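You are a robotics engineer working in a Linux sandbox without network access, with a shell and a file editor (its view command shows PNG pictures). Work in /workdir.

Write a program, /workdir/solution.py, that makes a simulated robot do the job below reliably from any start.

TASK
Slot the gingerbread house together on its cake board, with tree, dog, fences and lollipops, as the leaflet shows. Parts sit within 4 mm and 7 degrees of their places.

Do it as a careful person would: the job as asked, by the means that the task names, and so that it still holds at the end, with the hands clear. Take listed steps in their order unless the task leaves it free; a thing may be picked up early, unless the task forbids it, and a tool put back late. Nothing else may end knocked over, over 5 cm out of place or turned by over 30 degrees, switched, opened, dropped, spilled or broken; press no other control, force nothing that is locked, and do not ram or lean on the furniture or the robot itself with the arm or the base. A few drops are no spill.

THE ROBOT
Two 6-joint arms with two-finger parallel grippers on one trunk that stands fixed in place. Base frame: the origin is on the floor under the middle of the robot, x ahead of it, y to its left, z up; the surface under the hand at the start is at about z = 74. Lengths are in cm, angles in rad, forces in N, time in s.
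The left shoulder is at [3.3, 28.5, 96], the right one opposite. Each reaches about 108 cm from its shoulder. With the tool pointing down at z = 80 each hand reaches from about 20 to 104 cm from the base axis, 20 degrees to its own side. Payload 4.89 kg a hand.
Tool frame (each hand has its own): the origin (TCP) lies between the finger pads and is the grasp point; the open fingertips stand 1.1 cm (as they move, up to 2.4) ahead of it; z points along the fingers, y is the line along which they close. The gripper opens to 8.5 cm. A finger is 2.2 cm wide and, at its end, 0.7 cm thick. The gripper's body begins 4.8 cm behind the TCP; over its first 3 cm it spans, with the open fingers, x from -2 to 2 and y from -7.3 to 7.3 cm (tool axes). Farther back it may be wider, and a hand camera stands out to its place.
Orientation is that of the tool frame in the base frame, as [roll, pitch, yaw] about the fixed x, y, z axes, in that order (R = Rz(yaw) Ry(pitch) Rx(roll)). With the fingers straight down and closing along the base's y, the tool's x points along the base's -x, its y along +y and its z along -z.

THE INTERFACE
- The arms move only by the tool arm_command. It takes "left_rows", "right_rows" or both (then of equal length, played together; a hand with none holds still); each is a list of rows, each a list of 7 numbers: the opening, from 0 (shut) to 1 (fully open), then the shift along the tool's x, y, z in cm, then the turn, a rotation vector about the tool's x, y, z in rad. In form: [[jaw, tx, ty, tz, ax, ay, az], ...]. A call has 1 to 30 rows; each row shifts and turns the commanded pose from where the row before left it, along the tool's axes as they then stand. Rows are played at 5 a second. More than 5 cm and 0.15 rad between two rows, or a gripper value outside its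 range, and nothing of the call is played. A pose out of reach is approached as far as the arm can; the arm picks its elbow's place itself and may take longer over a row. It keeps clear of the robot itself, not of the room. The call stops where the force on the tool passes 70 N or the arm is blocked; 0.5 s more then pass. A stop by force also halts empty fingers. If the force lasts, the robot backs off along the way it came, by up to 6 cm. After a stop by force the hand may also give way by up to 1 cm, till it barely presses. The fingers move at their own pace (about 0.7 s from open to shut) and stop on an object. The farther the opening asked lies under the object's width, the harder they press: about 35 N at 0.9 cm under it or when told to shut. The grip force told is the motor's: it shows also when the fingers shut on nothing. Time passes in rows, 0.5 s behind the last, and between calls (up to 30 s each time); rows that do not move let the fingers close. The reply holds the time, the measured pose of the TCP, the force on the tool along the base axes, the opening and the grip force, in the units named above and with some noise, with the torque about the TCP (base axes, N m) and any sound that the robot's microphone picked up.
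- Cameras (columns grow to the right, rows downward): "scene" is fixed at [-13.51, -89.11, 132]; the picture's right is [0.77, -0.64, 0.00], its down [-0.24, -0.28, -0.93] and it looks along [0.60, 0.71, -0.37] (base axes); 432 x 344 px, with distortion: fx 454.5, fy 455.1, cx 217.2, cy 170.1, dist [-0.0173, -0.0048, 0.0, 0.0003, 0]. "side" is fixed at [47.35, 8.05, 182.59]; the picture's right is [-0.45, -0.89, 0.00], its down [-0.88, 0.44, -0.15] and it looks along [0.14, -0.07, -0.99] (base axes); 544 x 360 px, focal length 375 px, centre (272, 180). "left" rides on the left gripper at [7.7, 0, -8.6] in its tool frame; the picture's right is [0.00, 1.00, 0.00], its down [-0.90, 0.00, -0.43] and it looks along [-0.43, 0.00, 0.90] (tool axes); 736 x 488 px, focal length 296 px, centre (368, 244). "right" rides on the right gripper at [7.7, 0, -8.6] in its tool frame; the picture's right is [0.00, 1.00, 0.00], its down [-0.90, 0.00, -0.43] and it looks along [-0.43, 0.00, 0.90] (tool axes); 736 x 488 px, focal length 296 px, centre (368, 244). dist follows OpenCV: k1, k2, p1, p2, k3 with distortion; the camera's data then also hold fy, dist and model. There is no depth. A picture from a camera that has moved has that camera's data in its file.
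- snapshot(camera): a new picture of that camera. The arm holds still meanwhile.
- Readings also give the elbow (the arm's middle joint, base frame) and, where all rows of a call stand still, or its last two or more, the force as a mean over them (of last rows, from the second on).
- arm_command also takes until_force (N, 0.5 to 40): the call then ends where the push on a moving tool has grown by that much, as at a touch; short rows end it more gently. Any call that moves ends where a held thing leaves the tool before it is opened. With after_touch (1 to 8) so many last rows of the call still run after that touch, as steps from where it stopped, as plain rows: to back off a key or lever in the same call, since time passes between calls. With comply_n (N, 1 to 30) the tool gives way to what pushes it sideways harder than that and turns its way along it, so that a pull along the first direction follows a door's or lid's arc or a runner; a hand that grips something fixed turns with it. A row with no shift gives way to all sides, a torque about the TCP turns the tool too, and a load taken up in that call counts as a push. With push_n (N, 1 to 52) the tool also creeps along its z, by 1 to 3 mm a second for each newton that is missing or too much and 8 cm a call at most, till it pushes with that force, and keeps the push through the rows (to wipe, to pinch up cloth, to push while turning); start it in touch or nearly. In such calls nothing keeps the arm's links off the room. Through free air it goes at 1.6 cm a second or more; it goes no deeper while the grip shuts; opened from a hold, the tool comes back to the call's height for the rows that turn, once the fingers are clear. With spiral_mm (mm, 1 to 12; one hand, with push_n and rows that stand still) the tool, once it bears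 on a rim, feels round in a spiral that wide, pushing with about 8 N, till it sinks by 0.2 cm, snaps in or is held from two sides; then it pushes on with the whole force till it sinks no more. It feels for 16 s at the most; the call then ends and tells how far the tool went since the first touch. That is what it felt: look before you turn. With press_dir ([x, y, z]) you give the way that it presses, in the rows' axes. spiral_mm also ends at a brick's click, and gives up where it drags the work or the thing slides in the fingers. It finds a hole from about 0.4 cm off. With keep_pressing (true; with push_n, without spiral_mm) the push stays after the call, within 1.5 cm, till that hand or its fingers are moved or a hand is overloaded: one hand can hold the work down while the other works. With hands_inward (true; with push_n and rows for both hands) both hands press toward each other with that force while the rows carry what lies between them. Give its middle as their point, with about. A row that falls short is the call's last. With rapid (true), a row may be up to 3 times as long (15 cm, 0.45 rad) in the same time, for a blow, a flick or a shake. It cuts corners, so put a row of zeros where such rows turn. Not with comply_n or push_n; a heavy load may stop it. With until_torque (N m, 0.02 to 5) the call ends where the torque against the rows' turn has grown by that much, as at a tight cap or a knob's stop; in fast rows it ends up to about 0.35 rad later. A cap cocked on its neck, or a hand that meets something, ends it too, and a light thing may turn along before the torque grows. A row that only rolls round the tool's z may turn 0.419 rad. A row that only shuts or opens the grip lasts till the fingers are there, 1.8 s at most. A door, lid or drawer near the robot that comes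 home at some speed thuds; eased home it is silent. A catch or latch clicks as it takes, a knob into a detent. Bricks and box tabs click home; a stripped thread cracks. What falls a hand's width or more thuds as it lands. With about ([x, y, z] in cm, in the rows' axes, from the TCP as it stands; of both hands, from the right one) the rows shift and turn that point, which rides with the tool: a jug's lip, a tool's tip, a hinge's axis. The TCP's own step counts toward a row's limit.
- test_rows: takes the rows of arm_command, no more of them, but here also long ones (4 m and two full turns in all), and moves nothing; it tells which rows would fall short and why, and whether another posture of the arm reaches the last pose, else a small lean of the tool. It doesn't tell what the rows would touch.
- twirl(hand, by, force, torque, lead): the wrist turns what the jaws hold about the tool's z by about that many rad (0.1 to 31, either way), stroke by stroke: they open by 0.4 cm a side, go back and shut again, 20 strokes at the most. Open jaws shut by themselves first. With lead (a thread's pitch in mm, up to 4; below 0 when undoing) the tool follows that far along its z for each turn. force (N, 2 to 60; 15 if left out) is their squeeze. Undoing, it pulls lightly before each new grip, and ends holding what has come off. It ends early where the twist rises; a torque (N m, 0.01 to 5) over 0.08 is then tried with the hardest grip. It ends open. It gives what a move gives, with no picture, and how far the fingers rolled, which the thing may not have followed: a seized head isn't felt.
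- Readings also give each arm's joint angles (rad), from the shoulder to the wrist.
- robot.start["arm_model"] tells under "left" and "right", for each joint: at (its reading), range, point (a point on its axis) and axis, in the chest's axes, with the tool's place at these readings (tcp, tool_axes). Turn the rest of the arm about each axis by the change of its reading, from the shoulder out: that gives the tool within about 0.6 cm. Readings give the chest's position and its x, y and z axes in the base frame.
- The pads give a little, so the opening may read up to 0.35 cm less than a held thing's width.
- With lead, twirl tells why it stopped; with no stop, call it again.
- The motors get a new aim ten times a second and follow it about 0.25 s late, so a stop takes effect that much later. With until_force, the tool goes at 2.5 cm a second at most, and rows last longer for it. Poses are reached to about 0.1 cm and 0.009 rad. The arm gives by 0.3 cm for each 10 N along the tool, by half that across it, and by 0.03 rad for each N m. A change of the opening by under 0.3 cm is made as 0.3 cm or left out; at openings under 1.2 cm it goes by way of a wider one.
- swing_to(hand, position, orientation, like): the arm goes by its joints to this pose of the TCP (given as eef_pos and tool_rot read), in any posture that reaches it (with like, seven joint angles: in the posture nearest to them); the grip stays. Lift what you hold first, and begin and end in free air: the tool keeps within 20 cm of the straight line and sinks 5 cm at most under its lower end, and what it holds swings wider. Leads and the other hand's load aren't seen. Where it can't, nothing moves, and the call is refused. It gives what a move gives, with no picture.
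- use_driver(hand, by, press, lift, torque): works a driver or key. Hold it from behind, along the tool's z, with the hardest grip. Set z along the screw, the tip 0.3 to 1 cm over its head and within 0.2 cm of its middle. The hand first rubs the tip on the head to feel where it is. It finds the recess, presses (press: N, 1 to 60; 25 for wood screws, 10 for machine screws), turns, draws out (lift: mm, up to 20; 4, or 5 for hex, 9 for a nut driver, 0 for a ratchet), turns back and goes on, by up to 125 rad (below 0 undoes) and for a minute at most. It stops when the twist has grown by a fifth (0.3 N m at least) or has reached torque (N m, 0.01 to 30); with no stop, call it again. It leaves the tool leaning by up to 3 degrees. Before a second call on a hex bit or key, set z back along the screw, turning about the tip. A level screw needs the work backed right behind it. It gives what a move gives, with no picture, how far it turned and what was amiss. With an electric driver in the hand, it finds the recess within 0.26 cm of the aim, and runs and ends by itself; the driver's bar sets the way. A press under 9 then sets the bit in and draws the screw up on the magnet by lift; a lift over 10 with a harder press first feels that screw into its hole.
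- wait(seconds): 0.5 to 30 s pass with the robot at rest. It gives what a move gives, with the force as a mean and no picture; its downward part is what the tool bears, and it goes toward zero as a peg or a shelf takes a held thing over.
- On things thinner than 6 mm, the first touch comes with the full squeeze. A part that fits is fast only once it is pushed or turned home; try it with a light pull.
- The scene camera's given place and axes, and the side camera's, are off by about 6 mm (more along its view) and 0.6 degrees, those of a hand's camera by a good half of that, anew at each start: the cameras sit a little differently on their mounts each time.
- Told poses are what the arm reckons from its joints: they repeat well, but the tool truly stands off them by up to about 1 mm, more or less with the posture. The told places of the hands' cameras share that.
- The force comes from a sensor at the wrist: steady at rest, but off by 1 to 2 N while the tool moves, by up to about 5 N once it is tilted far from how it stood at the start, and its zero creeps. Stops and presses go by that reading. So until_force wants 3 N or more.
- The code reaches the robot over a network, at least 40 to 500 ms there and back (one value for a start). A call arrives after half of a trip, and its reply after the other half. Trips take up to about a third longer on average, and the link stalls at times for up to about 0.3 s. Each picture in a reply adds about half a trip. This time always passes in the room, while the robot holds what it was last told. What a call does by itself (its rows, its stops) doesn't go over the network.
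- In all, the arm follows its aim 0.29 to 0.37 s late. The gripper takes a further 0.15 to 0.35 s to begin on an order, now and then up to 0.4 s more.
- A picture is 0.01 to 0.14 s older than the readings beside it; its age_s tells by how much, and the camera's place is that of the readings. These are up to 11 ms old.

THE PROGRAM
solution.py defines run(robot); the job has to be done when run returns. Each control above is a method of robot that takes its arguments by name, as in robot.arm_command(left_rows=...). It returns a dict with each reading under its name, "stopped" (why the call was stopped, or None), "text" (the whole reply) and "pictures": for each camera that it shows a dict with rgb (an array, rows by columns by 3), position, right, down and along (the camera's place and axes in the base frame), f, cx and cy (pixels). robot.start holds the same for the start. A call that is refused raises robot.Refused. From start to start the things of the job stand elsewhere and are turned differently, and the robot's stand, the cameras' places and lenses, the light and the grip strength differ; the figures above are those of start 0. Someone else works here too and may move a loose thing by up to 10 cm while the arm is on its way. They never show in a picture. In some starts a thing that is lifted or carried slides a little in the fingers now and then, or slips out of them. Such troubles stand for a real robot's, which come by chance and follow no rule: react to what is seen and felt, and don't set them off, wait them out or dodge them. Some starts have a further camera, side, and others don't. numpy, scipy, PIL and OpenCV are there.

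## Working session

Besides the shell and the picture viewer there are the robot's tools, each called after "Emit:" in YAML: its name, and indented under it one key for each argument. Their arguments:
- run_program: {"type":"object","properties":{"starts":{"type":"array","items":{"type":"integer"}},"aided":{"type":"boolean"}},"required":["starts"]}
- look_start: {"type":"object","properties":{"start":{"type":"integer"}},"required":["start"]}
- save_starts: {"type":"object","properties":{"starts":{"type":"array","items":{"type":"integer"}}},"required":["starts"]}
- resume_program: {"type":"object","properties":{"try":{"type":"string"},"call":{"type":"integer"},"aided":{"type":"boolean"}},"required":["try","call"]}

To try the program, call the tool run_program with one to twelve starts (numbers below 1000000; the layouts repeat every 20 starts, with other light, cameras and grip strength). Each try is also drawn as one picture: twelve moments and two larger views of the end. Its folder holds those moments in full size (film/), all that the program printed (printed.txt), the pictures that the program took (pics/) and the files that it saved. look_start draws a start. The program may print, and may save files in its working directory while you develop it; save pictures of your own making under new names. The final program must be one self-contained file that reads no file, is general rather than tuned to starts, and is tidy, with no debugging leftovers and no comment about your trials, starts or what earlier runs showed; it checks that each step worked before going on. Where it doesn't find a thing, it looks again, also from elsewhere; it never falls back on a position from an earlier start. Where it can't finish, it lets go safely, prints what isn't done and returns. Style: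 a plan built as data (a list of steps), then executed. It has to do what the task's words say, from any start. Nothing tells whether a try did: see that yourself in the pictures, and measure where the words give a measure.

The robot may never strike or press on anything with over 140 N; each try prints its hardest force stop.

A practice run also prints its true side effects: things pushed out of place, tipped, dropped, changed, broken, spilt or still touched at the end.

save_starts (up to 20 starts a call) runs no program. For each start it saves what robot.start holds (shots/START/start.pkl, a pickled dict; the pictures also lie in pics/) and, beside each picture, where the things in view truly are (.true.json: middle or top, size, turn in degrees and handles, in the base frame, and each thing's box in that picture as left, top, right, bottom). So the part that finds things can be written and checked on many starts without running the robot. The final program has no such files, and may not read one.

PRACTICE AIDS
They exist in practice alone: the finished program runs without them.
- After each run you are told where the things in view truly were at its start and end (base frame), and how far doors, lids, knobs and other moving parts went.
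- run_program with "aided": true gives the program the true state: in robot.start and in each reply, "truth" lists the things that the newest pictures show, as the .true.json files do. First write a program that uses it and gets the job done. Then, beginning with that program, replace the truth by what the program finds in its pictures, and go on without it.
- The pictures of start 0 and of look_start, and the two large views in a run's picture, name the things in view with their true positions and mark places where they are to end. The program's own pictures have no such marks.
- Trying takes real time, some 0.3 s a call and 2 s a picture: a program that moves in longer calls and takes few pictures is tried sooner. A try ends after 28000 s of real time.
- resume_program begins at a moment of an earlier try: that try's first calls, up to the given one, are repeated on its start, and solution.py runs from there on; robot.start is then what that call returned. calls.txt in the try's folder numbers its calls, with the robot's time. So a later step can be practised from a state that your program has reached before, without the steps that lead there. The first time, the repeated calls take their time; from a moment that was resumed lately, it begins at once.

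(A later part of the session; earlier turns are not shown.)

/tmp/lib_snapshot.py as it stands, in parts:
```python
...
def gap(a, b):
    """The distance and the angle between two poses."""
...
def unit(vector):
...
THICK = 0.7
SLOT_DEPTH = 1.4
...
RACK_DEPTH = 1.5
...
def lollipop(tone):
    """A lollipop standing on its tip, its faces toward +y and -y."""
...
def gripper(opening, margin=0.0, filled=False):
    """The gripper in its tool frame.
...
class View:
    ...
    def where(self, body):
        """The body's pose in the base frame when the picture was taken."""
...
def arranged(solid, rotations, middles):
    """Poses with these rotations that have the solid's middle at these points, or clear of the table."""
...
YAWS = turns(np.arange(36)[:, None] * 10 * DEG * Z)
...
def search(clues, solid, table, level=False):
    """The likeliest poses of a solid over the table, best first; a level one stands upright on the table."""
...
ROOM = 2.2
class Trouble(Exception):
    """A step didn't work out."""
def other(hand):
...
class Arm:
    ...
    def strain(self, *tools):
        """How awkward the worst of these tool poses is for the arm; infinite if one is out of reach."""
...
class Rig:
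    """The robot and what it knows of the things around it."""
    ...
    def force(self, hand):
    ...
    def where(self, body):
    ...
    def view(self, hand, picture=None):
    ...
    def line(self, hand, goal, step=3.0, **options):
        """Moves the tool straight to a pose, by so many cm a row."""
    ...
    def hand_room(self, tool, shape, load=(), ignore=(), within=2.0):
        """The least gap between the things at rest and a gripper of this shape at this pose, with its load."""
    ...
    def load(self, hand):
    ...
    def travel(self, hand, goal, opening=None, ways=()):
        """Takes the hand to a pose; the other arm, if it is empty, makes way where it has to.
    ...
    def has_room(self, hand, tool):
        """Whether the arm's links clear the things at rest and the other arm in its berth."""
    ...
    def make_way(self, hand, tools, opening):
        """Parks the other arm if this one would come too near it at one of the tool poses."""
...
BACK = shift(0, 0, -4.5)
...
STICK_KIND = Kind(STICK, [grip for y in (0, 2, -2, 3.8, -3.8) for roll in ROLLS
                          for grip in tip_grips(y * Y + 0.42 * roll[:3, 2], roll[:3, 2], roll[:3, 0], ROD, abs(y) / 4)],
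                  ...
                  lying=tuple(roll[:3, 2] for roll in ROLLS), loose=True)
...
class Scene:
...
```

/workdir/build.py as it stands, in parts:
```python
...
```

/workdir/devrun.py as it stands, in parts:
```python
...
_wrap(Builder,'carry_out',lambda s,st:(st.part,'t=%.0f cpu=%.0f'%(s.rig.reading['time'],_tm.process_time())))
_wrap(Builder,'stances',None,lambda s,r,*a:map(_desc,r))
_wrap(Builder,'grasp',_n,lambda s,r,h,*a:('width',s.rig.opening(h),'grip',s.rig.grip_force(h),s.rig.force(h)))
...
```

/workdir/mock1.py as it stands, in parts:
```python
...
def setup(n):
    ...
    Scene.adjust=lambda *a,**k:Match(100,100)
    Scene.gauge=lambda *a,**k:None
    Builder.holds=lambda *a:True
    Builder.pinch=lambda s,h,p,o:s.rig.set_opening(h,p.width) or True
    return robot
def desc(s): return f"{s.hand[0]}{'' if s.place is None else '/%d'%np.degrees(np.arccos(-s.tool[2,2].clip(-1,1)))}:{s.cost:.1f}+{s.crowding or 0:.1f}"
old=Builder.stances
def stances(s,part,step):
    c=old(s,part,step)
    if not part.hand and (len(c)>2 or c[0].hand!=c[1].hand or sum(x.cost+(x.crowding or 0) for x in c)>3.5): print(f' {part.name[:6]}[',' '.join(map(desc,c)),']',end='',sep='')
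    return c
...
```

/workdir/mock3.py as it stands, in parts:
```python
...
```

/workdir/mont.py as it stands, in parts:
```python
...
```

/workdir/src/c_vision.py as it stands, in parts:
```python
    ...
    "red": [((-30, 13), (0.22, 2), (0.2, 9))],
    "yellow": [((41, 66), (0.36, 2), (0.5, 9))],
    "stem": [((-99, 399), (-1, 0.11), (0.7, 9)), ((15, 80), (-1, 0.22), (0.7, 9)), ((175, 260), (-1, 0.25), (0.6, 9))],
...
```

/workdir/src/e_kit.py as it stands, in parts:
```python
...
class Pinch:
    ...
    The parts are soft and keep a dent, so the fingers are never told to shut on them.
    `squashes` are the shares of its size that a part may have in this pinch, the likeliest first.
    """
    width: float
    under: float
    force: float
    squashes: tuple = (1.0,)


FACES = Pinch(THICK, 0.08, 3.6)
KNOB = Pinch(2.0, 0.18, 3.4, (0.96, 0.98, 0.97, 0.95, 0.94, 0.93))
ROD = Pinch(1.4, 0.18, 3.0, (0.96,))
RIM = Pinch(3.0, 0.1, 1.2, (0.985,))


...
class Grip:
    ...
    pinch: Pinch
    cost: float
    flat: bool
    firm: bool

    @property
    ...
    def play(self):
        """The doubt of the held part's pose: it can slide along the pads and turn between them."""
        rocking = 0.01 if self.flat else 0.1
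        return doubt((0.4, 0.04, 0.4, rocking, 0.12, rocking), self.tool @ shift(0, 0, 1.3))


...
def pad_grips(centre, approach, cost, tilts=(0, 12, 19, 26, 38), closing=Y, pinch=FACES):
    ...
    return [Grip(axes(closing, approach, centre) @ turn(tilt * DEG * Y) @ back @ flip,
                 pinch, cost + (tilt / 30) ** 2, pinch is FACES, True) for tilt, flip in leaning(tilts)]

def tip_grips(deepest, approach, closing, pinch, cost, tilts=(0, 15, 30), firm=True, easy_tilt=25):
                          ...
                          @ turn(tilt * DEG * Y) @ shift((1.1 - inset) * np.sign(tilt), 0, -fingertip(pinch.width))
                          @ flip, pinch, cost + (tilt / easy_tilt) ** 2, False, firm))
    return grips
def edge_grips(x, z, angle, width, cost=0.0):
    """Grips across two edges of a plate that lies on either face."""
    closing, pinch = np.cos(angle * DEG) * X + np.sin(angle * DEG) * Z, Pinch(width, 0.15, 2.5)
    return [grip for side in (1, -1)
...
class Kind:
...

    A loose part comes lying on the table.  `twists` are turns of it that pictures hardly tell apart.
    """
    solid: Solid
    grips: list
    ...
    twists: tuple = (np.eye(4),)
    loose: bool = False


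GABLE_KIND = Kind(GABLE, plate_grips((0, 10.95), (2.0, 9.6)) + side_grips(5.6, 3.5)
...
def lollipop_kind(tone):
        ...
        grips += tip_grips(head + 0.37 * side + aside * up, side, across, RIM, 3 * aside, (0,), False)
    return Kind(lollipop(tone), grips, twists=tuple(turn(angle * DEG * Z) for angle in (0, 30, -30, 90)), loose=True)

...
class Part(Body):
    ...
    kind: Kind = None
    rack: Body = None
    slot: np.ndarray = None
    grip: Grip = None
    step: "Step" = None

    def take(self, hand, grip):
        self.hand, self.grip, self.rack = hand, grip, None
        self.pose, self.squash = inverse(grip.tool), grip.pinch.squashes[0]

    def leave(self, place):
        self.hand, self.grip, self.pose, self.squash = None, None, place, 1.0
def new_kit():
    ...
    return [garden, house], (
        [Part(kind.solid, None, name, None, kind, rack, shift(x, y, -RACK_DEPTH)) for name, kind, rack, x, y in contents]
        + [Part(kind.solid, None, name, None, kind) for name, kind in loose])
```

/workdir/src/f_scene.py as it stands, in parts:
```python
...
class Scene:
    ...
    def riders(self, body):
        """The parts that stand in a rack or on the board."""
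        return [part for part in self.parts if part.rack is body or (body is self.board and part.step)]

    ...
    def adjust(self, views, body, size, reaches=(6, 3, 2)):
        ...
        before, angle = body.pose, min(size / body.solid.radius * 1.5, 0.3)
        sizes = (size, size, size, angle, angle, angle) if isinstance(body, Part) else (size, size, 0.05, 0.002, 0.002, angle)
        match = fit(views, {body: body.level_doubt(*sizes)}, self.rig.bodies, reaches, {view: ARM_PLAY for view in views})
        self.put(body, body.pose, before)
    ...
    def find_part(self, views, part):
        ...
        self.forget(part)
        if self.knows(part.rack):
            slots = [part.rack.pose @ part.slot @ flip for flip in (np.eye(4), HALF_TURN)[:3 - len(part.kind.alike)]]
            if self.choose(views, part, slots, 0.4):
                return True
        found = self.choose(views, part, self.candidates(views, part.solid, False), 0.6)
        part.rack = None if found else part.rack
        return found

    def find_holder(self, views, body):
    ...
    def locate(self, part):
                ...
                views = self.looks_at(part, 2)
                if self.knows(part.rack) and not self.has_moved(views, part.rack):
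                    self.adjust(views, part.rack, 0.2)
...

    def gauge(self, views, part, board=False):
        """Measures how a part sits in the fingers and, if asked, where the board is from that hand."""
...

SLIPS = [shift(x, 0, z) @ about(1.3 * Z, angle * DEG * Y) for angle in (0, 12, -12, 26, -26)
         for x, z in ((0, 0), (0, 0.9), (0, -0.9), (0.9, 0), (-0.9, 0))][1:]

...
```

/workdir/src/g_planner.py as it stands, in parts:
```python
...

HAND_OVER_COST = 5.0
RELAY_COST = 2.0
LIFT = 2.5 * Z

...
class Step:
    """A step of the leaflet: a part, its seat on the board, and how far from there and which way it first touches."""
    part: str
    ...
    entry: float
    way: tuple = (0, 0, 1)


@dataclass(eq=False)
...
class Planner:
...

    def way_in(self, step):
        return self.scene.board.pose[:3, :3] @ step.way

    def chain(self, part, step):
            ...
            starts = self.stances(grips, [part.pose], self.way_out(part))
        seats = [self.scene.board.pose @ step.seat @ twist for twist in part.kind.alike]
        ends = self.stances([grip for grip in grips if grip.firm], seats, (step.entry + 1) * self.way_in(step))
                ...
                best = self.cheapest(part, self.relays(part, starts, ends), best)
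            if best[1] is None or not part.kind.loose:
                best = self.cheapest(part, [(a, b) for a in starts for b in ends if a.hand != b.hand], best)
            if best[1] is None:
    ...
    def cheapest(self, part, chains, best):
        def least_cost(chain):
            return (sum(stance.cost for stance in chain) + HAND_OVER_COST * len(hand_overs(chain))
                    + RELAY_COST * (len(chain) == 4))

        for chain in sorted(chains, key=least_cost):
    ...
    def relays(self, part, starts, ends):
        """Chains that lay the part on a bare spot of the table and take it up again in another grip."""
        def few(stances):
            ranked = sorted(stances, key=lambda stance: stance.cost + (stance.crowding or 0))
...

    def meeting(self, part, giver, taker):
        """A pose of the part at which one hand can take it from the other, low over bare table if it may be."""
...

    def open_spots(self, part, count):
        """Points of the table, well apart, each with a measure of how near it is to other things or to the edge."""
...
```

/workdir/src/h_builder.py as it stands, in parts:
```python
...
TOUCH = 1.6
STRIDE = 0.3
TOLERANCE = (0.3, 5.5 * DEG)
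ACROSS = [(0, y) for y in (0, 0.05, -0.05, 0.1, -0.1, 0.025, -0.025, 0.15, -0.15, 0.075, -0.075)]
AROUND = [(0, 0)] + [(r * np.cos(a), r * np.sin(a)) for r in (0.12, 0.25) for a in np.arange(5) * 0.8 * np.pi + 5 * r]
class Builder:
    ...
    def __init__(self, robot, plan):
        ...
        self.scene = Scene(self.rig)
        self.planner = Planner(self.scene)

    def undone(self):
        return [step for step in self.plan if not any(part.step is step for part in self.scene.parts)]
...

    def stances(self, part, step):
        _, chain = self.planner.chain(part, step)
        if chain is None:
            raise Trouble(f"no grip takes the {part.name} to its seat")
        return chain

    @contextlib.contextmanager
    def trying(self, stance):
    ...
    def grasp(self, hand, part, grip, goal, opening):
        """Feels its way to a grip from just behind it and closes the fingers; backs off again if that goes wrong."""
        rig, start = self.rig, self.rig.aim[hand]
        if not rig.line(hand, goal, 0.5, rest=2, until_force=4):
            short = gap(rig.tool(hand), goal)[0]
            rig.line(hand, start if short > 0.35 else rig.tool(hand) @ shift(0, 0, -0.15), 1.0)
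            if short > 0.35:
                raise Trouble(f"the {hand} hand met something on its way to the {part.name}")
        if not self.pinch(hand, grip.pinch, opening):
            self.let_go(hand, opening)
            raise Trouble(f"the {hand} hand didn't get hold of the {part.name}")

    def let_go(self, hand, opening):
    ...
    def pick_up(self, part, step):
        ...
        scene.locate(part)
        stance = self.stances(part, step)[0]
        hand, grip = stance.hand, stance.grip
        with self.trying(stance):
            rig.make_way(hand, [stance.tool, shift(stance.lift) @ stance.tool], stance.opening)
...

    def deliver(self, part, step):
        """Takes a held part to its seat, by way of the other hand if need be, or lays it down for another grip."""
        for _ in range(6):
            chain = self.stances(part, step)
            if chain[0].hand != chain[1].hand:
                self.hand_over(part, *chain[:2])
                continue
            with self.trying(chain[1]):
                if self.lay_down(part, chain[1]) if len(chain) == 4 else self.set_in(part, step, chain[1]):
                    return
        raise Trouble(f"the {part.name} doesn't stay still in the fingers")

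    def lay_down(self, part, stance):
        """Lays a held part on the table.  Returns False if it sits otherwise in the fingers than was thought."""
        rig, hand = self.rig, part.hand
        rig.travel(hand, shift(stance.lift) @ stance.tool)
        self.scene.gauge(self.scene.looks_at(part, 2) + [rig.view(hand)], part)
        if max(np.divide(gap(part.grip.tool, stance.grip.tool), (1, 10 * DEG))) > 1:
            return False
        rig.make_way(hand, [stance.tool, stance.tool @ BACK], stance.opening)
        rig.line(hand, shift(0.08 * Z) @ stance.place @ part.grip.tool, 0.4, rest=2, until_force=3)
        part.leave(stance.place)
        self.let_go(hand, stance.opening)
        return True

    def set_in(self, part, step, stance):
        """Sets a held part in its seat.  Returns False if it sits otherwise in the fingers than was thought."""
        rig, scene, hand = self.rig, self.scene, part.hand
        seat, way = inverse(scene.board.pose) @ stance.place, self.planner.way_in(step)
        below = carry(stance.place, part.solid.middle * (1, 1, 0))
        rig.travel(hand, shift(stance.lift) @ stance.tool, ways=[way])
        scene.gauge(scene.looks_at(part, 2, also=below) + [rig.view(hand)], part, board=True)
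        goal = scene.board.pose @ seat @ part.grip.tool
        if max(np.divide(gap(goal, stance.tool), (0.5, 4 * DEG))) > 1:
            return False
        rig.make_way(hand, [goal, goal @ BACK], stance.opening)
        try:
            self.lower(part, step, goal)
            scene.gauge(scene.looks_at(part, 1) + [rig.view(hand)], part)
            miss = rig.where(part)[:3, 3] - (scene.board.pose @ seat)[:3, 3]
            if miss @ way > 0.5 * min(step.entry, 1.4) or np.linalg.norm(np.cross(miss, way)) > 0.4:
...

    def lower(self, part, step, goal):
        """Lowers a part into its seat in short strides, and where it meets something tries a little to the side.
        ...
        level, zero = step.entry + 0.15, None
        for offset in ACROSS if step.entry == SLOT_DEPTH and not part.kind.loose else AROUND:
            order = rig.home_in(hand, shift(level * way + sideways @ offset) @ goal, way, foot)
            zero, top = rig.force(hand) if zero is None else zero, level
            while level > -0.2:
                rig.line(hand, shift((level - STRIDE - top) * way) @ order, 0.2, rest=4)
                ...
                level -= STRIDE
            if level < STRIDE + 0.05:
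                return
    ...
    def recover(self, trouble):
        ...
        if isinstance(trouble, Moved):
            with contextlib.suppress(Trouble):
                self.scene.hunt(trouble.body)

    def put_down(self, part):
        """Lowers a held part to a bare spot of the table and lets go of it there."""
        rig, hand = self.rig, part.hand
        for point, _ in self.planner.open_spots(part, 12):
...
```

View /workdir/pics/a.png

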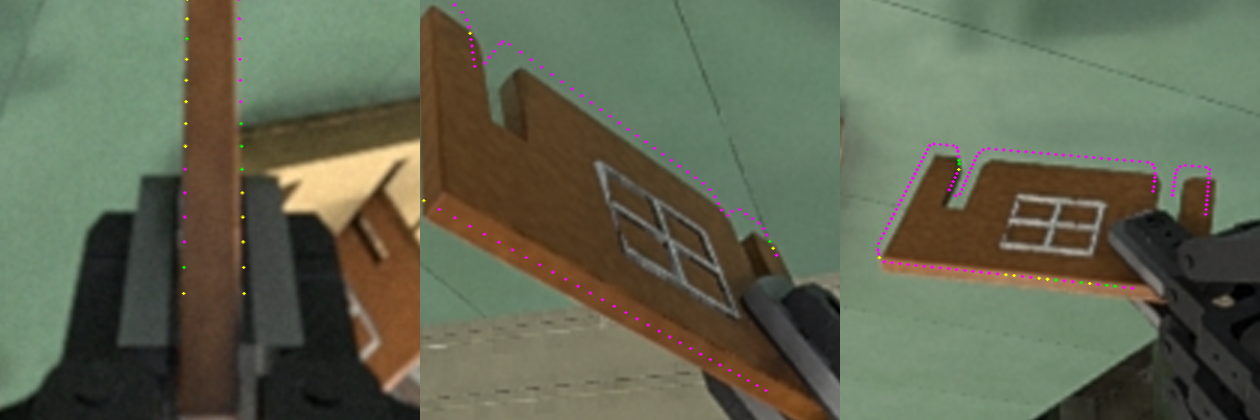

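```bash
cd /workdir; cat > summ.py <<'E'
import sys,re,glob
for run in sys.argv[1:]:
  for d in sorted(glob.glob(f'runs/{run}')):
    L=open(d+'/trace.txt').read().split('\n'); print(d[5:]); out=[]; cur=None
    for i,l in enumerate(L):
        m=re.match(r'\[(\d+)\] carry_out (.*) t=',l)
        if m: cur=dict(n=m.group(2)[:6],c=int(m.group(1)),g=None,rows=0,sets=0,tr=0,grip=''); out.append(cur)
        if not cur: continue
        if 'gauge' in l and cur['g'] is None:
            for k in L[i+1:i+6]:
                m=re.search(r'fit \[.*?\] (?!cake).*?=(\S+) \[(.*?)\]\[(.*?)\]',k)
                if m:
                    t=[float(x) for x in m.group(2).split()]; r=[float(x) for x in m.group(3).split()]
                    cur['g']=f"{m.group(1)}({t[0]:.1f},{t[2]:.1f},{max(r,key=abs):.0f})"; break
        if re.match(r'    [ -]\d',l): cur['rows']+=1
        if ' set_in' in l: cur['sets']+=1
        if 'recover' in l: cur['tr']+=1
    print('  '+' | '.join(f"{c['n']} {c['g']} r{c['rows']}"+(f" S{c['sets']}" if c['sets']>1 else '')+(f" T{c['tr']}" if c['tr'] else '') for c in out))
E
python3 summ.py '019*'
```

```text
019_start1
  door g 0.78(0.1,0.1,0) r10 | window 0.83(0.1,0.1,0) r15 | wall 0.78(0.1,0.2,-1) r33 | wall 0.80(0.1,0.3,-1) r32 | roof p 0.79(-0.1,-0.1,-1) r9 | roof p 0.86(-0.0,-0.0,0) r10 | pepper 0.67(0.0,0.1,3) r8 | forked 0.75(0.3,0.2,-1) r8 | pointe 0.51(0.2,0.1,-1) r28 | dog 0.87(0.1,0.3,1) r30 S3 T1 | fence 0.91(-0.0,0.4,-1) r9 | fence 0.91(0.0,0.4,-1) r9 | red lo 0.64(0.0,0.1,-13) r17 S3 T6 | yellow 0.67(0.1,0.1,-1) r8 T1
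019_start12
  door g 0.83(-0.1,0.1,1) r42 | window 0.82(-0.2,0.4,1) r10 | wall 0.76(-0.4,0.6,0) r0 T8
019_start2
  door g 0.90(-0.1,0.1,-1) r15 | window 0.88(-0.1,0.1,-1) r38 | wall 0.76(-0.2,0.3,-0) r33 | wall 0.82(-0.1,0.3,0) r33 | roof p 0.86(-0.0,0.2,0) r8 | roof p 0.62(0.1,0.5,-4) r23 S2 | pepper 0.65(0.1,-0.0,1) r8 | forked 0.78(0.2,0.2,1) r9 | pointe 0.82(0.2,0.1,-0) r28 | dog 0.84(-0.3,0.2,2) r10 | fence 0.88(-0.2,0.2,0) r9 | fence 0.83(-0.2,0.1,1) r8 | red lo 0.77(0.1,0.0,-3) r10 S40 T8
019_start3
  door g 0.89(0.1,0.1,0) r10 | window 0.84(0.1,0.2,0) r9 | wall 0.83(0.1,0.2,-1) r31 | wall 0.84(-0.1,0.5,-0) r33 | roof p 0.76(-0.0,0.1,-0) r10 | roof p 0.84(0.0,0.2,-0) r10 | pepper 0.71(0.0,0.1,-2) r5 | forked 0.76(-0.0,0.1,-1) r9 | pointe 0.81(-0.0,-0.2,0) r28 | dog 0.81(0.0,0.0,1) r8 | fence 0.89(0.0,0.0,-1) r8 | fence 0.88(-0.0,-0.1,0) r10 | red lo 0.77(0.1,-0.0,-3) r10 | yellow 0.77(0.2,0.1,-2) r10
019_start4
  door g 0.92(0.1,0.2,-1) r10 | window 0.90(0.1,0.3,-1) r30 | wall 0.80(-0.3,-0.0,-0) r33 | wall 0.83(-0.3,0.4,1) r32 S2 | roof p 0.87(0.0,-0.0,-0) r7 | roof p 0.72(-0.0,0.1,2) r10 | pepper 0.79(-0.0,0.0,0) r8 | forked 0.81(0.1,0.3,-1) r10 | pointe 0.78(0.0,0.2,-1) r28 | dog 0.86(-0.2,0.2,1) r10 | fence 0.77(-0.1,0.2,0) r10 | fence 0.83(-0.2,0.2,-0) r10 | red lo 0.73(-0.0,0.0,1) r19 S3 T1 | yellow 0.66(-0.2,0.2,4) r75 S14 T8
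019_start5
  door g 0.88(-0.1,-0.0,1) r25 | window 0.85(-0.3,0.2,1) r10 | wall 0.79(-0.2,0.3,-1) r31 | wall 0.78(0.0,0.3,-0) r33 | roof p 0.86(-0.0,0.1,0) r10 | roof p 0.58(0.1,0.4,-6) r9 S2 | pepper 0.62(0.0,0.0,2) r8 | forked 0.83(0.0,0.1,-1) r15 | pointe 0.82(-0.1,0.0,1) r26 | dog 0.88(0.1,0.0,1) r9 | fence 0.80(0.0,0.1,1) r9 | fence 0.90(0.2,0.1,-1) r10 | red lo 0.76(-0.2,-0.2,2) r9 | yellow 0.69(-0.0,-0.1,-2) r10 S2
```

```bash
cd /workdir; cat > t23.py <<'E'
from dv import *
V,M=replay('019_start1')
L=pickle.load(open('runs/019_start1/log.pkl','rb'))
for c,stop in ((781,[55.03,-40.43,76.21]),(798,[54.43,-39.21,76.8]),(854,None)):
    k=[i for i,l in enumerate(L) if l['call']==c][0]; v=V[k]; T=v.tools['right']@inverse(BACK)
    print(k,'goal',T[:3,3],T[:3,2],'low',[carry(T,gripper(o).skin)[:,2].min().round(2) for o in (4.2,3)])
    if stop:
        S=T.copy(); S[:3,3]=stop; print(' stop in tool',(inverse(T)@S)[:3,3],carry(S,gripper(4.2).skin)[:,2].min())
    print([(b.name,round(clearance(gripper(4.2),T,b.solid,b.pose,3),2)) for b in v.bodies if clearance(gripper(4.2),T,b.solid,b.pose,3)<3])
E
python3 t23.py; sed -n 1,75p src/a_geometry.py | grep -A12 "^def axes\|^def doubt\|^def gap"; grep -n -A22 "^class Body" src/a_geometry.py
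```

```text
156 goal [ 54.948 -40.146  76.052] [-0.353  0.73  -0.585] low [np.float64(73.87), np.float64(73.79)]
 stop in tool [-0.042 -0.05  -0.329] 74.0258416085694
[('red lollipop', np.float64(0.59))]
162 goal [ 54.497 -39.163  76.753] [ 0.385  0.151 -0.911] low [np.float64(74.17), np.float64(74.13)]
 stop in tool [-0.045  0.034 -0.075] 74.21920299256756
[('red lollipop', np.float64(0.39))]
174 goal [ 51.663 -40.572  76.698] [ 0.357  0.295 -0.886] low [np.float64(74.19), np.float64(74.13)]
[('red lollipop', np.float64(0.62))]
def gap(a, b):
    """The distance and the angle between two poses."""
    step = to_step(inverse(a) @ b)
    return np.linalg.norm(step[:3]), np.linalg.norm(step[3:])


def between(a, b, share):
    return a @ from_step(share * to_step(inverse(a) @ b))

255:class Body:
256-    """A solid somewhere: in the base frame, or in the tool frame of the hand that holds it.
257-
258-    Between the fingers a soft thing is squashed to a share of its size.
259-    """
260-    solid: Solid
261-    pose: np.ndarray
262-    name: str = ""
263-    hand: str = None
264-    squash: float = field(default=1.0, kw_only=True)
265-
266-    @property
267-    def middle(self):
268-        return carry(self.pose, self.solid.middle)
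269-
270-    def level_doubt(self, *sizes):
271-        """The doubt along and about the base's axes, at the body's middle."""
272-        return doubt(sizes, inverse(self.pose) @ shift(self.middle))
273-
274-
275-def clearance(first, first_pose, second, second_pose, within=3.0):
276-    """The gap between two solids, told exactly up to `within`; below zero they overlap."""
277-    relative = inverse(second_pose) @ first_pose
```

```bash
cd /workdir && grep -n -A8 "^def axes\|^def doubt" src/a_geometry.py && python3 - <<'E'
def edit(p,*pairs):
    s=open(p).read()
    for a,b in pairs:
        assert s.count(a)==1,(p,a,s.count(a))
        s=s.replace(a,b)
    open(p,'w').write(s)
edit('src/c_vision.py',('''    "yellow": [((41, 66), (0.36, 2), (0.5, 9))],''','''    "yellow": [((41, 66), (0.36, 2), (0.5, 9)), ((38, 66), (0.58, 2), (0.1, 9))],'''))
edit('src/e_kit.py',
('''    `squashes` are the shares of its size that a part may have in this pinch, the likeliest first.
    """
    width: float
    under: float
    force: float
    squashes: tuple = (1.0,)


FACES = Pinch(THICK, 0.08, 3.6)
KNOB = Pinch(2.0, 0.18, 3.4, (0.96, 0.98, 0.97, 0.95, 0.94, 0.93))
ROD = Pinch(1.4, 0.18, 3.0, (0.96,))
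RIM = Pinch(3.0, 0.1, 1.2, (0.985,))
''','''    The pads touch in a "face", along a "line" that runs with the part's y, or at a "point",
    and they squash the part to a share of its size.
    """
    width: float
    under: float
    force: float
    touch: str
    squash: float = 1.0


FACES = Pinch(THICK, 0.08, 3.6, "face")
KNOB = Pinch(2.0, 0.18, 3.4, "point", 0.96)
ROD = Pinch(1.4, 0.18, 3.0, "line", 0.96)
RIM = Pinch(3.0, 0.1, 1.2, "line", 0.985)
'''),
('''    cost: float
    flat: bool
    firm: bool
''','''    cost: float
    firm: bool
'''),
('''        rocking = 0.01 if self.flat else 0.1
        return doubt((0.4, 0.04, 0.4, rocking, 0.12, rocking), self.tool @ shift(0, 0, 1.3))
''','''        frame = self.tool @ shift(0, 0, 1.3)
        if self.pinch.touch == "line":
            frame = axes(frame[:3, 1], Y, frame[:3, 3])
        rocking, rolling = {"face": (0.01, 0.01), "line": (0.015, 0.1), "point": (0.1, 0.1)}[self.pinch.touch]
        return doubt((0.4, 0.04, 0.4, rocking, 0.12, rolling), frame)
'''),
("pinch, cost + (tilt / 30) ** 2, pinch is FACES, True)","pinch, cost + (tilt / 30) ** 2, True)"),
("** 2, False, firm))","** 2, firm))"),
("Pinch(width, 0.15, 2.5)",'Pinch(width, 0.15, 2.5, "line")'),
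('''    A loose part comes lying on the table.  `twists` are turns of it that pictures hardly tell apart.
''','''    A loose part comes lying on the table.  `twists` are turns of it that pictures hardly tell apart.
    A slight part bears only a very light grip and shows badly against the board.
'''),
('''    loose: bool = False
''','''    loose: bool = False
    slight: bool = False
'''),
('''    return Kind(lollipop(tone), grips, twists=tuple(turn(angle * DEG * Z) for angle in (0, 30, -30, 90)), loose=True)''',
'''    twists = tuple(turn(angle * DEG * Z) for angle in (0, 30, -30, 90))
    return Kind(lollipop(tone), grips, twists=twists, loose=True, slight=True)'''),
('''    rack: Body = None
    slot: np.ndarray = None
    grip: Grip = None
    step: "Step" = None

    def take(self, hand, grip):
        self.hand, self.grip, self.rack = hand, grip, None
        self.pose, self.squash = inverse(grip.tool), grip.pinch.squashes[0]
''','''    rack: Body = None
    slot: np.ndarray = None
    packed: bool = False
    grip: Grip = None
    step: "Step" = None

    def take(self, hand, grip):
        self.hand, self.grip, self.packed = hand, grip, False
        self.pose, self.squash = inverse(grip.tool), grip.pinch.squash
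'''),
('''        [Part(kind.solid, None, name, None, kind, rack, shift(x, y, -RACK_DEPTH)) for name, kind, rack, x, y in contents]
''','''        [Part(kind.solid, None, name, None, kind, rack, shift(x, y, -RACK_DEPTH), True)
         for name, kind, rack, x, y in contents]
'''))
edit('src/f_scene.py',
("if part.rack is body or (body is self.board and part.step)]","if (part.packed and part.rack is body) or (body is self.board and part.step)]"),
('''        sizes = (size, size, size, angle, angle, angle) if isinstance(body, Part) else (size, size, 0.05, 0.002, 0.002, angle)
''','''        sizes = (size, size, 0.05, 0.002, 0.002, angle)
        if isinstance(body, Part):
            sizes = (size, size, 0.01, angle, angle, angle) if body.packed else (size, size, size, angle, angle, angle)
'''),
('''        if self.knows(part.rack):
            slots =''','''        if part.packed and self.knows(part.rack):
            slots ='''),
('''        found = self.choose(views, part, self.candidates(views, part.solid, False), 0.6)
        part.rack = None if found else part.rack
        return found
''','''        packed, part.packed = part.packed, False
        found = self.choose(views, part, self.candidates(views, part.solid, False), 0.6)
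        part.packed = packed and not found
        return found
'''),
("                if self.knows(part.rack) and not self.has_moved","                if part.packed and self.knows(part.rack) and not self.has_moved"),
)
s=open('src/f_scene.py').read()
a=s.index('    def gauge(self, views, part, board=False):'); b=s.index('SLIPS = [')
s=s[:a]+'''    def gauge(self, views, part):
        """Measures how a part sits in the fingers."""
        before, results = part.pose, []
        for slip in SLIPS:
            part.pose = slip @ before
            match = fit(views, {part: part.grip.play()}, self.rig.bodies, (12, 8, 4, 2))[part]
            results.append((match.found * match.share * (1 if results else 1.3), match.share, part.pose))
            if max(results, key=lambda result: result[0])[1] > (0.65 if len(results) == 1 else 0.75):
                break
        _, share, part.pose = max(results, key=lambda result: result[0])
        if share < 0.4:
            part.pose = before
            raise Trouble(f"the {part.name} can't be made out in the fingers")
        part.grip = replace(part.grip, tool=inverse(part.pose))

    def line_up(self, views, part, holder):
        """Measures a held part and the board or rack under it together, so that they are right to each other."""
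        before = holder.pose
        free = {part: part.grip.play() * (36 if part.kind.slight else 1), holder: doubt((0.2, 0.2, 0.1, 0.001, 0.001, 0.02))}
        fit(views, free, self.rig.bodies, (6, 3, 2), {view: ARM_PLAY / 4 for view in views if view.hand != part.hand})
        self.put(holder, holder.pose, before)
        part.grip = replace(part.grip, tool=inverse(part.pose))


'''+s[b:]
s=s.replace("(0.9, 0), (-0.9, 0))][1:]","(0.9, 0), (-0.9, 0))]")
open('src/f_scene.py','w').write(s)

edit('src/g_planner.py',
('''HAND_OVER_COST = 5.0
''','''HAND_OVER_COST = 5.0
SLIGHT_HAND_OVER_COST = 18.0
'''),
('''    way: tuple = (0, 0, 1)
''','''    way: tuple = (0, 0, 1)
    rack: Body = None
'''),
('''    """A step of the leaflet: a part, its seat on the board, and how far from there and which way it first touches."""''',
'''    """A step: a part, its seat on the board or in a rack, and how far from there and which way it first touches."""'''),
('''    def way_in(self, step):
        return self.scene.board.pose[:3, :3] @ step.way
''','''    def holder(self, step):
        return step.rack or self.scene.board

    def way_in(self, step):
        return self.holder(step).pose[:3, :3] @ step.way
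'''),
("seats = [self.scene.board.pose @ step.seat @ twist","seats = [self.holder(step).pose @ step.seat @ twist"),
('''            if best[1] is None or not part.kind.loose:
''','''            if best[1] is None or not part.kind.loose:
'''),
('''            return (sum(stance.cost for stance in chain) + HAND_OVER_COST * len(hand_overs(chain))
                    + RELAY_COST * (len(chain) == 4))
''','''            return (sum(stance.cost for stance in chain) + HAND_OVER_COST * len(hand_overs(chain))
                    + RELAY_COST * (len(chain) == 4))
'''),
('''    def open_spots(self''','''    def showplace(self, part, stance):
        """A pose of the hand, leaning as at the stance, that holds a part over bare table for the other hand to see."""
        rig, options = self.rig, []
        for (point, risk), height, yaw in itertools.product(self.open_spots(part, 12), (11, 16, 22), range(-90, 91, 30)):
            tool = shift(point + height * Z) @ turn(yaw * DEG * Z) @ pose(stance.tool[:3, :3])
            cost = risk + 0.1 * height + abs(yaw) / 90 + abs(point[1]) / 20 + rig.arms[stance.hand].strain(tool)
            options += [(cost, tool)] * (cost < np.inf)
        for _, tool in sorted(options, key=lambda option: option[0]):
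            if (rig.hand_room(tool, gripper(stance.opening), rig.load(stance.hand), (), ROOM + 0.5) > ROOM + 0.4
                    and rig.has_room(stance.hand, tool)):
                return tool
        return shift(stance.lift) @ stance.tool

    def open_spots(self'''),
("SLIGHT_HAND_OVER_COST = 18.0\n",""))
E
sed -n '/def chain/,/return best/p' src/g_planner.py
```

```text
86:def axes(y, z, position=(0, 0, 0)):
87-    """The pose with this z axis and its y axis as near to y as can be."""
88-    z = unit(np.asarray(z, float))
89-    x = unit(np.cross(y, z))
90-    return pose(np.column_stack([x, np.cross(z, x), z]), position)
91-
92-
93-def turns(vectors):
94-    """The poses for many rotation vectors."""
--
100:def doubt(sizes, frame=np.eye(4)):
101-    """The weights for a pose that may be off by so much along and about the axes of a frame fixed to it."""
102-    back = frame[:3, :3].T
103-    scaled = np.block([[back, back @ np.cross(frame[:3, 3], np.eye(3))], [0 * back, back]]) / np.c_[list(sizes)]
104-    return scaled.T @ scaled
105-
106-
107-# ----------------------------------------------------------------- solids
108-
    def chain(self, part, step):
        """The cost and the stances of the best way from where a part is to its seat.

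        Of two or three stances, the part is handed over where the hand changes.
        Of four, it is laid on the table at the second and taken up at the third.
        """
        grips = part.kind.grips
        if part.hand:
            starts, grips = [Stance(part.hand, part.grip)], [part.grip] + grips
        else:
            starts = self.stances(grips, [part.pose], self.way_out(part))
        seats = [self.holder(step).pose @ step.seat @ twist for twist in part.kind.alike]
        ends = self.stances([grip for grip in grips if grip.firm], seats, (step.entry + 1) * self.way_in(step))
        chains = [(a, b) for a in starts for b in ends if a.hand == b.hand and a.grip is b.grip]
        best = self.cheapest(part, chains, (np.inf, None))
        if best[0] > HAND_OVER_COST + min((a.cost for a in starts), default=0) + min((b.cost for b in ends), default=0):
            ends = self.roomy(part, [b for b in ends if b.grip is not part.grip], 40)
            starts = self.roomy(part, starts, 3200 // max(len(ends), 1))
            if part.kind.loose:
                best = self.cheapest(part, self.relays(part, starts, ends), best)
            if best[1] is None or not part.kind.loose:
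                best = self.cheapest(part, [(a, b) for a in starts for b in ends if a.hand != b.hand], best)
            if best[1] is None:
                middles = [grip for grip in part.kind.grips if grip.firm][::len(part.kind.grips) // 100 + 1]
                best = self.cheapest(part, [(a, Stance(other(a.hand), grip, grip.cost), b) for a in starts[:8]
                                            for b in ends[:8] if a.hand == b.hand for grip in middles], best)
        return best
```

```bash
cd /workdir && cat > ed.py <<'E'
def edit(p,*pairs):
    s=open(p).read()
    for a,b in pairs:
        assert s.count(a)==1,(p,a,s.count(a))
        s=s.replace(a,b)
    open(p,'w').write(s)
def between(p,a,b,new):
    s=open(p).read(); i=s.index(a); j=s.index(b,i) if b else len(s); open(p,'w').write(s[:i]+new+s[j:])
E
python3 - <<'E'
from ed import *
edit('src/g_planner.py',
('''            ends = self.roomy(part, [b for b in ends if b.grip is not part.grip], 40)
            starts = self.roomy(part, starts, 3200 // max(len(ends), 1))
            if part.kind.loose:
                best = self.cheapest(part, self.relays(part, starts, ends), best)
            if best[1] is None or not part.kind.loose:
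''','''            ends = [b for b in ends if b.grip is not part.grip]
            if part.kind.loose:
                best = self.cheapest(part, self.relays(part, starts, ends), best)
            if best[1] is None or not part.kind.loose:
                ends = self.roomy(part, ends, 40)
                starts = self.roomy(part, starts, 3200 // max(len(ends), 1))
'''))
between('src/g_planner.py','        def few(stances):','    def meeting','''        def few(stances, up):
            bottom = (part.solid.outline @ up).min()
            return self.roomy(part, [s for s in stances if s.grip.tool[:3, 2] @ up < -0.3 and
                                     (carry(s.grip.tool, gripper(s.grip.pinch.width).skin) @ up).min() > bottom], 10)

        def legs(stances, place):
            pairs = [(a, b) for a in stances for b in self.stances([a.grip], [place], LIFT, [a.hand])]
            return sorted(pairs, key=lambda pair: pair[0].cost + (pair[0].crowding or 0) + pair[1].cost)[:3]

        spots, chains = self.open_spots(part, 8), []
        for up in sorted(part.kind.lying, key=lambda up: -up @ self.rig.where(part)[2, :3])[:2]:
            firsts, lasts = few(starts, up), few(ends, up)
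            for (point, risk), yaw in itertools.product(spots, YAWS[::3]):
                lying = yaw @ inverse(axes(X if abs(up[1]) > 0.5 else Y, up))
                place = arranged(part.solid, lying[None], point * (1, 1, 0))[0]
                takes = legs(lasts, place)
                if takes and self.rig.hand_room(shift(LIFT) @ place, part.solid, (), [part], 1.6) > 1.5:
                    chains += [(a, replace(down, cost=down.cost + risk), taken, b)
                               for a, down in legs(firsts, place) for b, taken in takes]
        return chains

''')
p='src/h_builder.py'
between(p,'''        rig, start = self.rig, self.rig.aim[hand]
        if not rig.line(hand, goal, 0.5''','        if not self.pinch(hand','''        rig, start = self.rig, self.rig.aim[hand]
        if not rig.line(hand, goal @ shift(0, 0, -0.4), 0.5, rest=4, until_force=4):
            rig.line(hand, start, 1.0)
            raise Trouble(f"the {hand} hand met something on its way to the {part.name}")
        zero = rig.force(hand)
        rig.line(hand, goal, 0.2, rest=5)
        push = (zero - rig.force(hand)) @ goal[:3, 2]
        if push > 1:
            rig.line(hand, goal @ shift(0, 0, -min(0.1 + push / STIFFNESS, 0.4)), 0.2, rest=3)
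''')
between(p,'    def deliver(self','    def lower(self','''    def deliver(self, part, step):
        """Takes a held part to its seat, by way of the other hand if need be, or puts it down for another grip."""
        for _ in range(6):
            _, chain = self.planner.chain(part, step)
            if chain is None:
                return self.put_down(part) if step.rack else self.put_away(part)
            if chain[0].hand != chain[1].hand:
                self.hand_over(part, *chain[:2])
                continue
            with self.trying(chain[1]):
                if self.lay_down(part, chain[1]) if len(chain) == 4 else self.set_in(part, step, chain[1]):
                    return
        raise Trouble(f"the {part.name} doesn't stay still in the fingers")

    def sits_as_planned(self, part, stance, views, distance, angle):
        """Measures how a part sits in the fingers and tells whether that is still near the stance's grip."""
        self.scene.gauge(views + [self.rig.view(part.hand)], part)
        return max(np.divide(gap(part.grip.tool, stance.grip.tool), (distance, angle))) < 1

    def lay_down(self, part, stance):
        """Lays a held part on the table.  Returns False if it sits otherwise in the fingers than was thought."""
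        rig, hand = self.rig, part.hand
        rig.travel(hand, shift(stance.lift) @ stance.tool)
        if not self.sits_as_planned(part, stance, self.scene.looks_at(part, 2), 1, 10 * DEG):
            return False
        rig.make_way(hand, [stance.tool, stance.tool @ BACK], stance.opening)
        rig.line(hand, shift(0.15 * Z) @ stance.place @ part.grip.tool, 0.4, rest=2, until_force=3)
        part.leave(stance.place)
        self.let_go(hand, stance.opening)
        return True

    def set_in(self, part, step, stance):
        """Sets a held part in its seat.  Returns False if it sits otherwise in the fingers than was thought."""
        rig, scene, hand = self.rig, self.scene, part.hand
        holder, way = self.planner.holder(step), self.planner.way_in(step)
        seat = inverse(holder.pose) @ stance.place
        if part.kind.slight:
            rig.travel(hand, self.planner.showplace(part, stance))
            if not self.sits_as_planned(part, stance, scene.looks_at(part, 3), 0.8, 6 * DEG):
                return False
        rig.travel(hand, shift(stance.lift) @ stance.place @ part.grip.tool, ways=[way])
        views = scene.looks_at(part, 2, also=carry(stance.place, part.solid.middle * (1, 1, 0))) + [rig.view(hand)]
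        if scene.has_moved(views, holder, 0.8):
            raise Moved(holder)
        if not part.kind.slight:
            scene.gauge(views, part)
        scene.line_up(views, part, holder)
        goal = holder.pose @ seat @ part.grip.tool
        if self.planner.crowding(part, Stance(hand, part.grip, 0, holder.pose @ seat, stance.lift)) == np.inf:
            return False
        rig.make_way(hand, [goal, goal @ BACK], stance.opening)
        try:
            self.lower(part, step, goal)
            self.confirm(part, holder.pose @ seat)
        except Trouble:
            rise = step.entry + 1 - (rig.aim[hand] - goal)[:3, 3] @ way
            rig.make_way(hand, [shift(rise * way) @ rig.aim[hand]], stance.opening)
            rig.line(hand, shift(rise * way) @ rig.aim[hand], 0.5, rest=2)
            raise
        rig.make_way(hand, [goal @ BACK], stance.opening)
        part.leave(holder.pose @ seat)
        part.step, part.packed = None if step.rack else step, bool(step.rack)
        self.let_go(hand, stance.opening)
        return True

    def confirm(self, part, seat):
        """Looks whether a part has gone home or has only slid in the fingers.

        After two such doubts in a row it is let go all the same, for it shows better then.
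        """
        self.doubts += 1
        if self.doubts <= 2:
            self.scene.gauge(self.scene.looks_at(part, 1) + [self.rig.view(part.hand)], part)
            corners = part.solid.outline if part.kind is not STICK_KIND else np.array([5 * Y, -5 * Y])
            if np.linalg.norm(carry(self.rig.where(part), corners) - carry(seat, corners), axis=1).max() > 0.9:
                raise Trouble(f"the {part.name} hasn't gone home")
        self.doubts = 0

''')
between(p,'            while level > -0.2:','            if level < STRIDE','''            for _ in range(int(level / STRIDE) + 8):
                rig.line(hand, shift((level - STRIDE - top) * way) @ order, 0.2, rest=4)
                push = rig.force(hand) - zero
                aside = push - push @ way * way
                if np.linalg.norm(aside) > max(TOUCH, 0.6 * push @ way) and not part.kind.slight:
                    order = shift(0.06 * unit(aside)) @ order
                elif push @ way > TOUCH or (level := level - STRIDE) < -0.2:
                    break
''')
edit(p,('STRIDE = 0.3\n','STRIDE = 0.3\nSTIFFNESS = 19.0\n'),
("ACROSS if step.entry == SLOT_DEPTH and not part.kind.loose else AROUND","ACROSS if step.entry < 2 and not part.kind.loose else AROUND"),
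('''        self.planner = Planner(self.scene)
''','''        self.planner = Planner(self.scene)
        self.doubts = 0
'''),
('''    def stances(self, part, step):
        _, chain = self.planner.chain(part, step)
        if chain is None:
            raise Trouble(f"no grip takes the {part.name} to its seat")
        return chain

''',''),
('''        stance = self.stances(part, step)[0]
        hand, grip = stance.hand, stance.grip
''','''        _, chain = self.planner.chain(part, step)
        if chain is None:
            raise Trouble(f"no grip takes the {part.name} to its seat")
        stance, hand, grip = chain[0], chain[0].hand, chain[0].grip
'''),
('''    def put_down(self, part):''','''    def put_away(self, part):
        """Puts a held part back in its rack if it has one, or else down on the table."""
        if part.rack and self.scene.knows(part.rack):
            self.deliver(part, Step(part.name, part.slot, RACK_DEPTH, rack=part.rack))
        else:
            self.put_down(part)

    def put_down(self, part):'''),
('''            if part.hand:
                self.put_down(part)
        for hand''','''            with contextlib.suppress(Trouble):
                if part.hand:
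                    self.put_away(part)
            if part.hand:
                self.put_down(part)
        for hand'''))
edit('mock1.py',('''old=Builder.stances
def stances(s,part,step):
    c=old(s,part,step)
    if not part.hand and (''','''Scene.line_up=lambda *a,**k:None
old=Planner.chain
def stances(s,part,step):
    r=old(s,part,step); c=r[1]
    if c and sys._getframe(1).f_code.co_name=='pick_up' and ('''),('''    return c
Builder.stances=stances''','''    return r
Planner.chain=stances'''),("    Scene.gauge=lambda *a,**k:None\n","    Scene.gauge=lambda *a,**k:None\n"))
edit('devrun.py',("_wrap(Builder,'stances',None,lambda s,r,*a:map(_desc,r))",'''_oldchain=Planner.chain
def _chain(s,part,step):
    t=_tm.process_time(); r=_oldchain(s,part,step)
    import sys
    if sys._getframe(1).f_code.co_name in('pick_up','deliver'): _t('chain',*map(_desc,r[1] or ()),'cpu %.1f'%(_tm.process_time()-t))
    return r
Planner.chain=_chain
_oldplay=Rig.play
def _play(s,hand,poses,*a,**k):
    r=_oldplay(s,hand,poses,*a,**k)
    if not r and poses and not s.reading['stopped']: _t('SHORT',hand,_d(poses[-1],s.tool(hand)),s.force(hand),len(poses),a,k,s.reading['text'][-400:].replace('\\n',' '))
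    return r
Rig.play=_play
_oldpinch=Builder.pinch
def _pinch(s,hand,*a):
    c=_S['calls']; T=s.rig.tool(hand); f=s.rig.force(hand); e=_d(s.rig.aim[hand],T); r=_oldpinch(s,hand,*a)
    _t('pinch',r,'tries',(_S['calls']-c+1)//2,'err before',e,'moved',_d(T,s.rig.tool(hand)),'dF',(s.rig.force(hand)-f).round(1)); return r
Builder.pinch=_pinch
_wrap(Scene,'line_up',None,lambda s,r,v,p,h:_truth(s.rig,p)); _wrap(Builder,'put_away',_n); _wrap(Builder,'put_down',_n)'''))
E
grep -n "def crowding" -A3 src/g_planner.py | head; python3 build.py devrun.py; python3 mock3.py 12 14 1 2 4 5 & python3 mock3.py 12 14 8 9 11 12; wait
```

```text
65:    def crowding(self, part, stance):
66-        """What it costs that the hand has little room at a stance, on its way there and with the part lifted."""
67-        if stance.place is not None and stance.crowding is None:
68-            grip, tool, options = stance.grip, stance.tool, []
1  red lo[r/54:2.1+1.9 r/36:1.4+0.0]8  red lo[r/0:0.1+1.9 r/0:0.0+1.9 r/36:1.0+1.9 r/54:2.1+0.0] red lo[r/36:1.0+1.9 r/54:2.1+0.0]Traceback (most recent call last):
  File "/workdir/mock3.py", line 7, in <module>
    for st in PLAN[first:last]: b.carry_out(st)
                                ~~~~~~~~~~~^^^^
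  File "/workdir/lib.py", line 1964, in carry_out
    self.deliver(part, step)
    ~~~~~~~~~~~~^^^^^^^^^^^^
  File "/workdir/lib.py", line 2075, in deliver
    if self.lay_down(part, chain[1]) if len(chain) == 4 else self.set_in(part, step, chain[1]):
                                                             ~~~~~~~~~~~^^^^^^^^^^^^^^^^^^^^^^
  File "/workdir/lib.py", line 2102, in set_in
    rig.travel(hand, self.planner.showplace(part, stance))
                     ~~~~~~~~~~~~~~~~~~~~~~^^^^^^^^^^^^^^
  File "/workdir/lib.py", line 1896, in showplace
    options += [(cost, tool)] * (cost < np.inf)
               ~~~~~~~~~~~~~~~^~~~~~~~~~~~~~~~~
TypeError: can't multiply sequence by non-int of type 'numpy.bool'
Traceback (most recent call last):
  File "/workdir/mock3.py", line 7, in <module>
    for st in PLAN[first:last]: b.carry_out(st)
                                ~~~~~~~~~~~^^^^
  File "/workdir/lib.py", line 1964, in carry_out
    self.deliver(part, step)
    ~~~~~~~~~~~~^^^^^^^^^^^^
  File "/workdir/lib.py", line 2075, in deliver
    if self.lay_down(part, chain[1]) if len(chain) == 4 else self.set_in(part, step, chain[1]):
                                                             ~~~~~~~~~~~^^^^^^^^^^^^^^^^^^^^^^
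  File "/workdir/lib.py", line 2102, in set_in
    rig.travel(hand, self.planner.showplace(part, stance))
                     ~~~~~~~~~~~~~~~~~~~~~~^^^^^^^^^^^^^^
  File "/workdir/lib.py", line 1896, in showplace
    options += [(cost, tool)] * (cost < np.inf)
               ~~~~~~~~~~~~~~~^~~~~~~~~~~~~~~~~
TypeError: can't multiply sequence by non-int of type 'numpy.bool'
```

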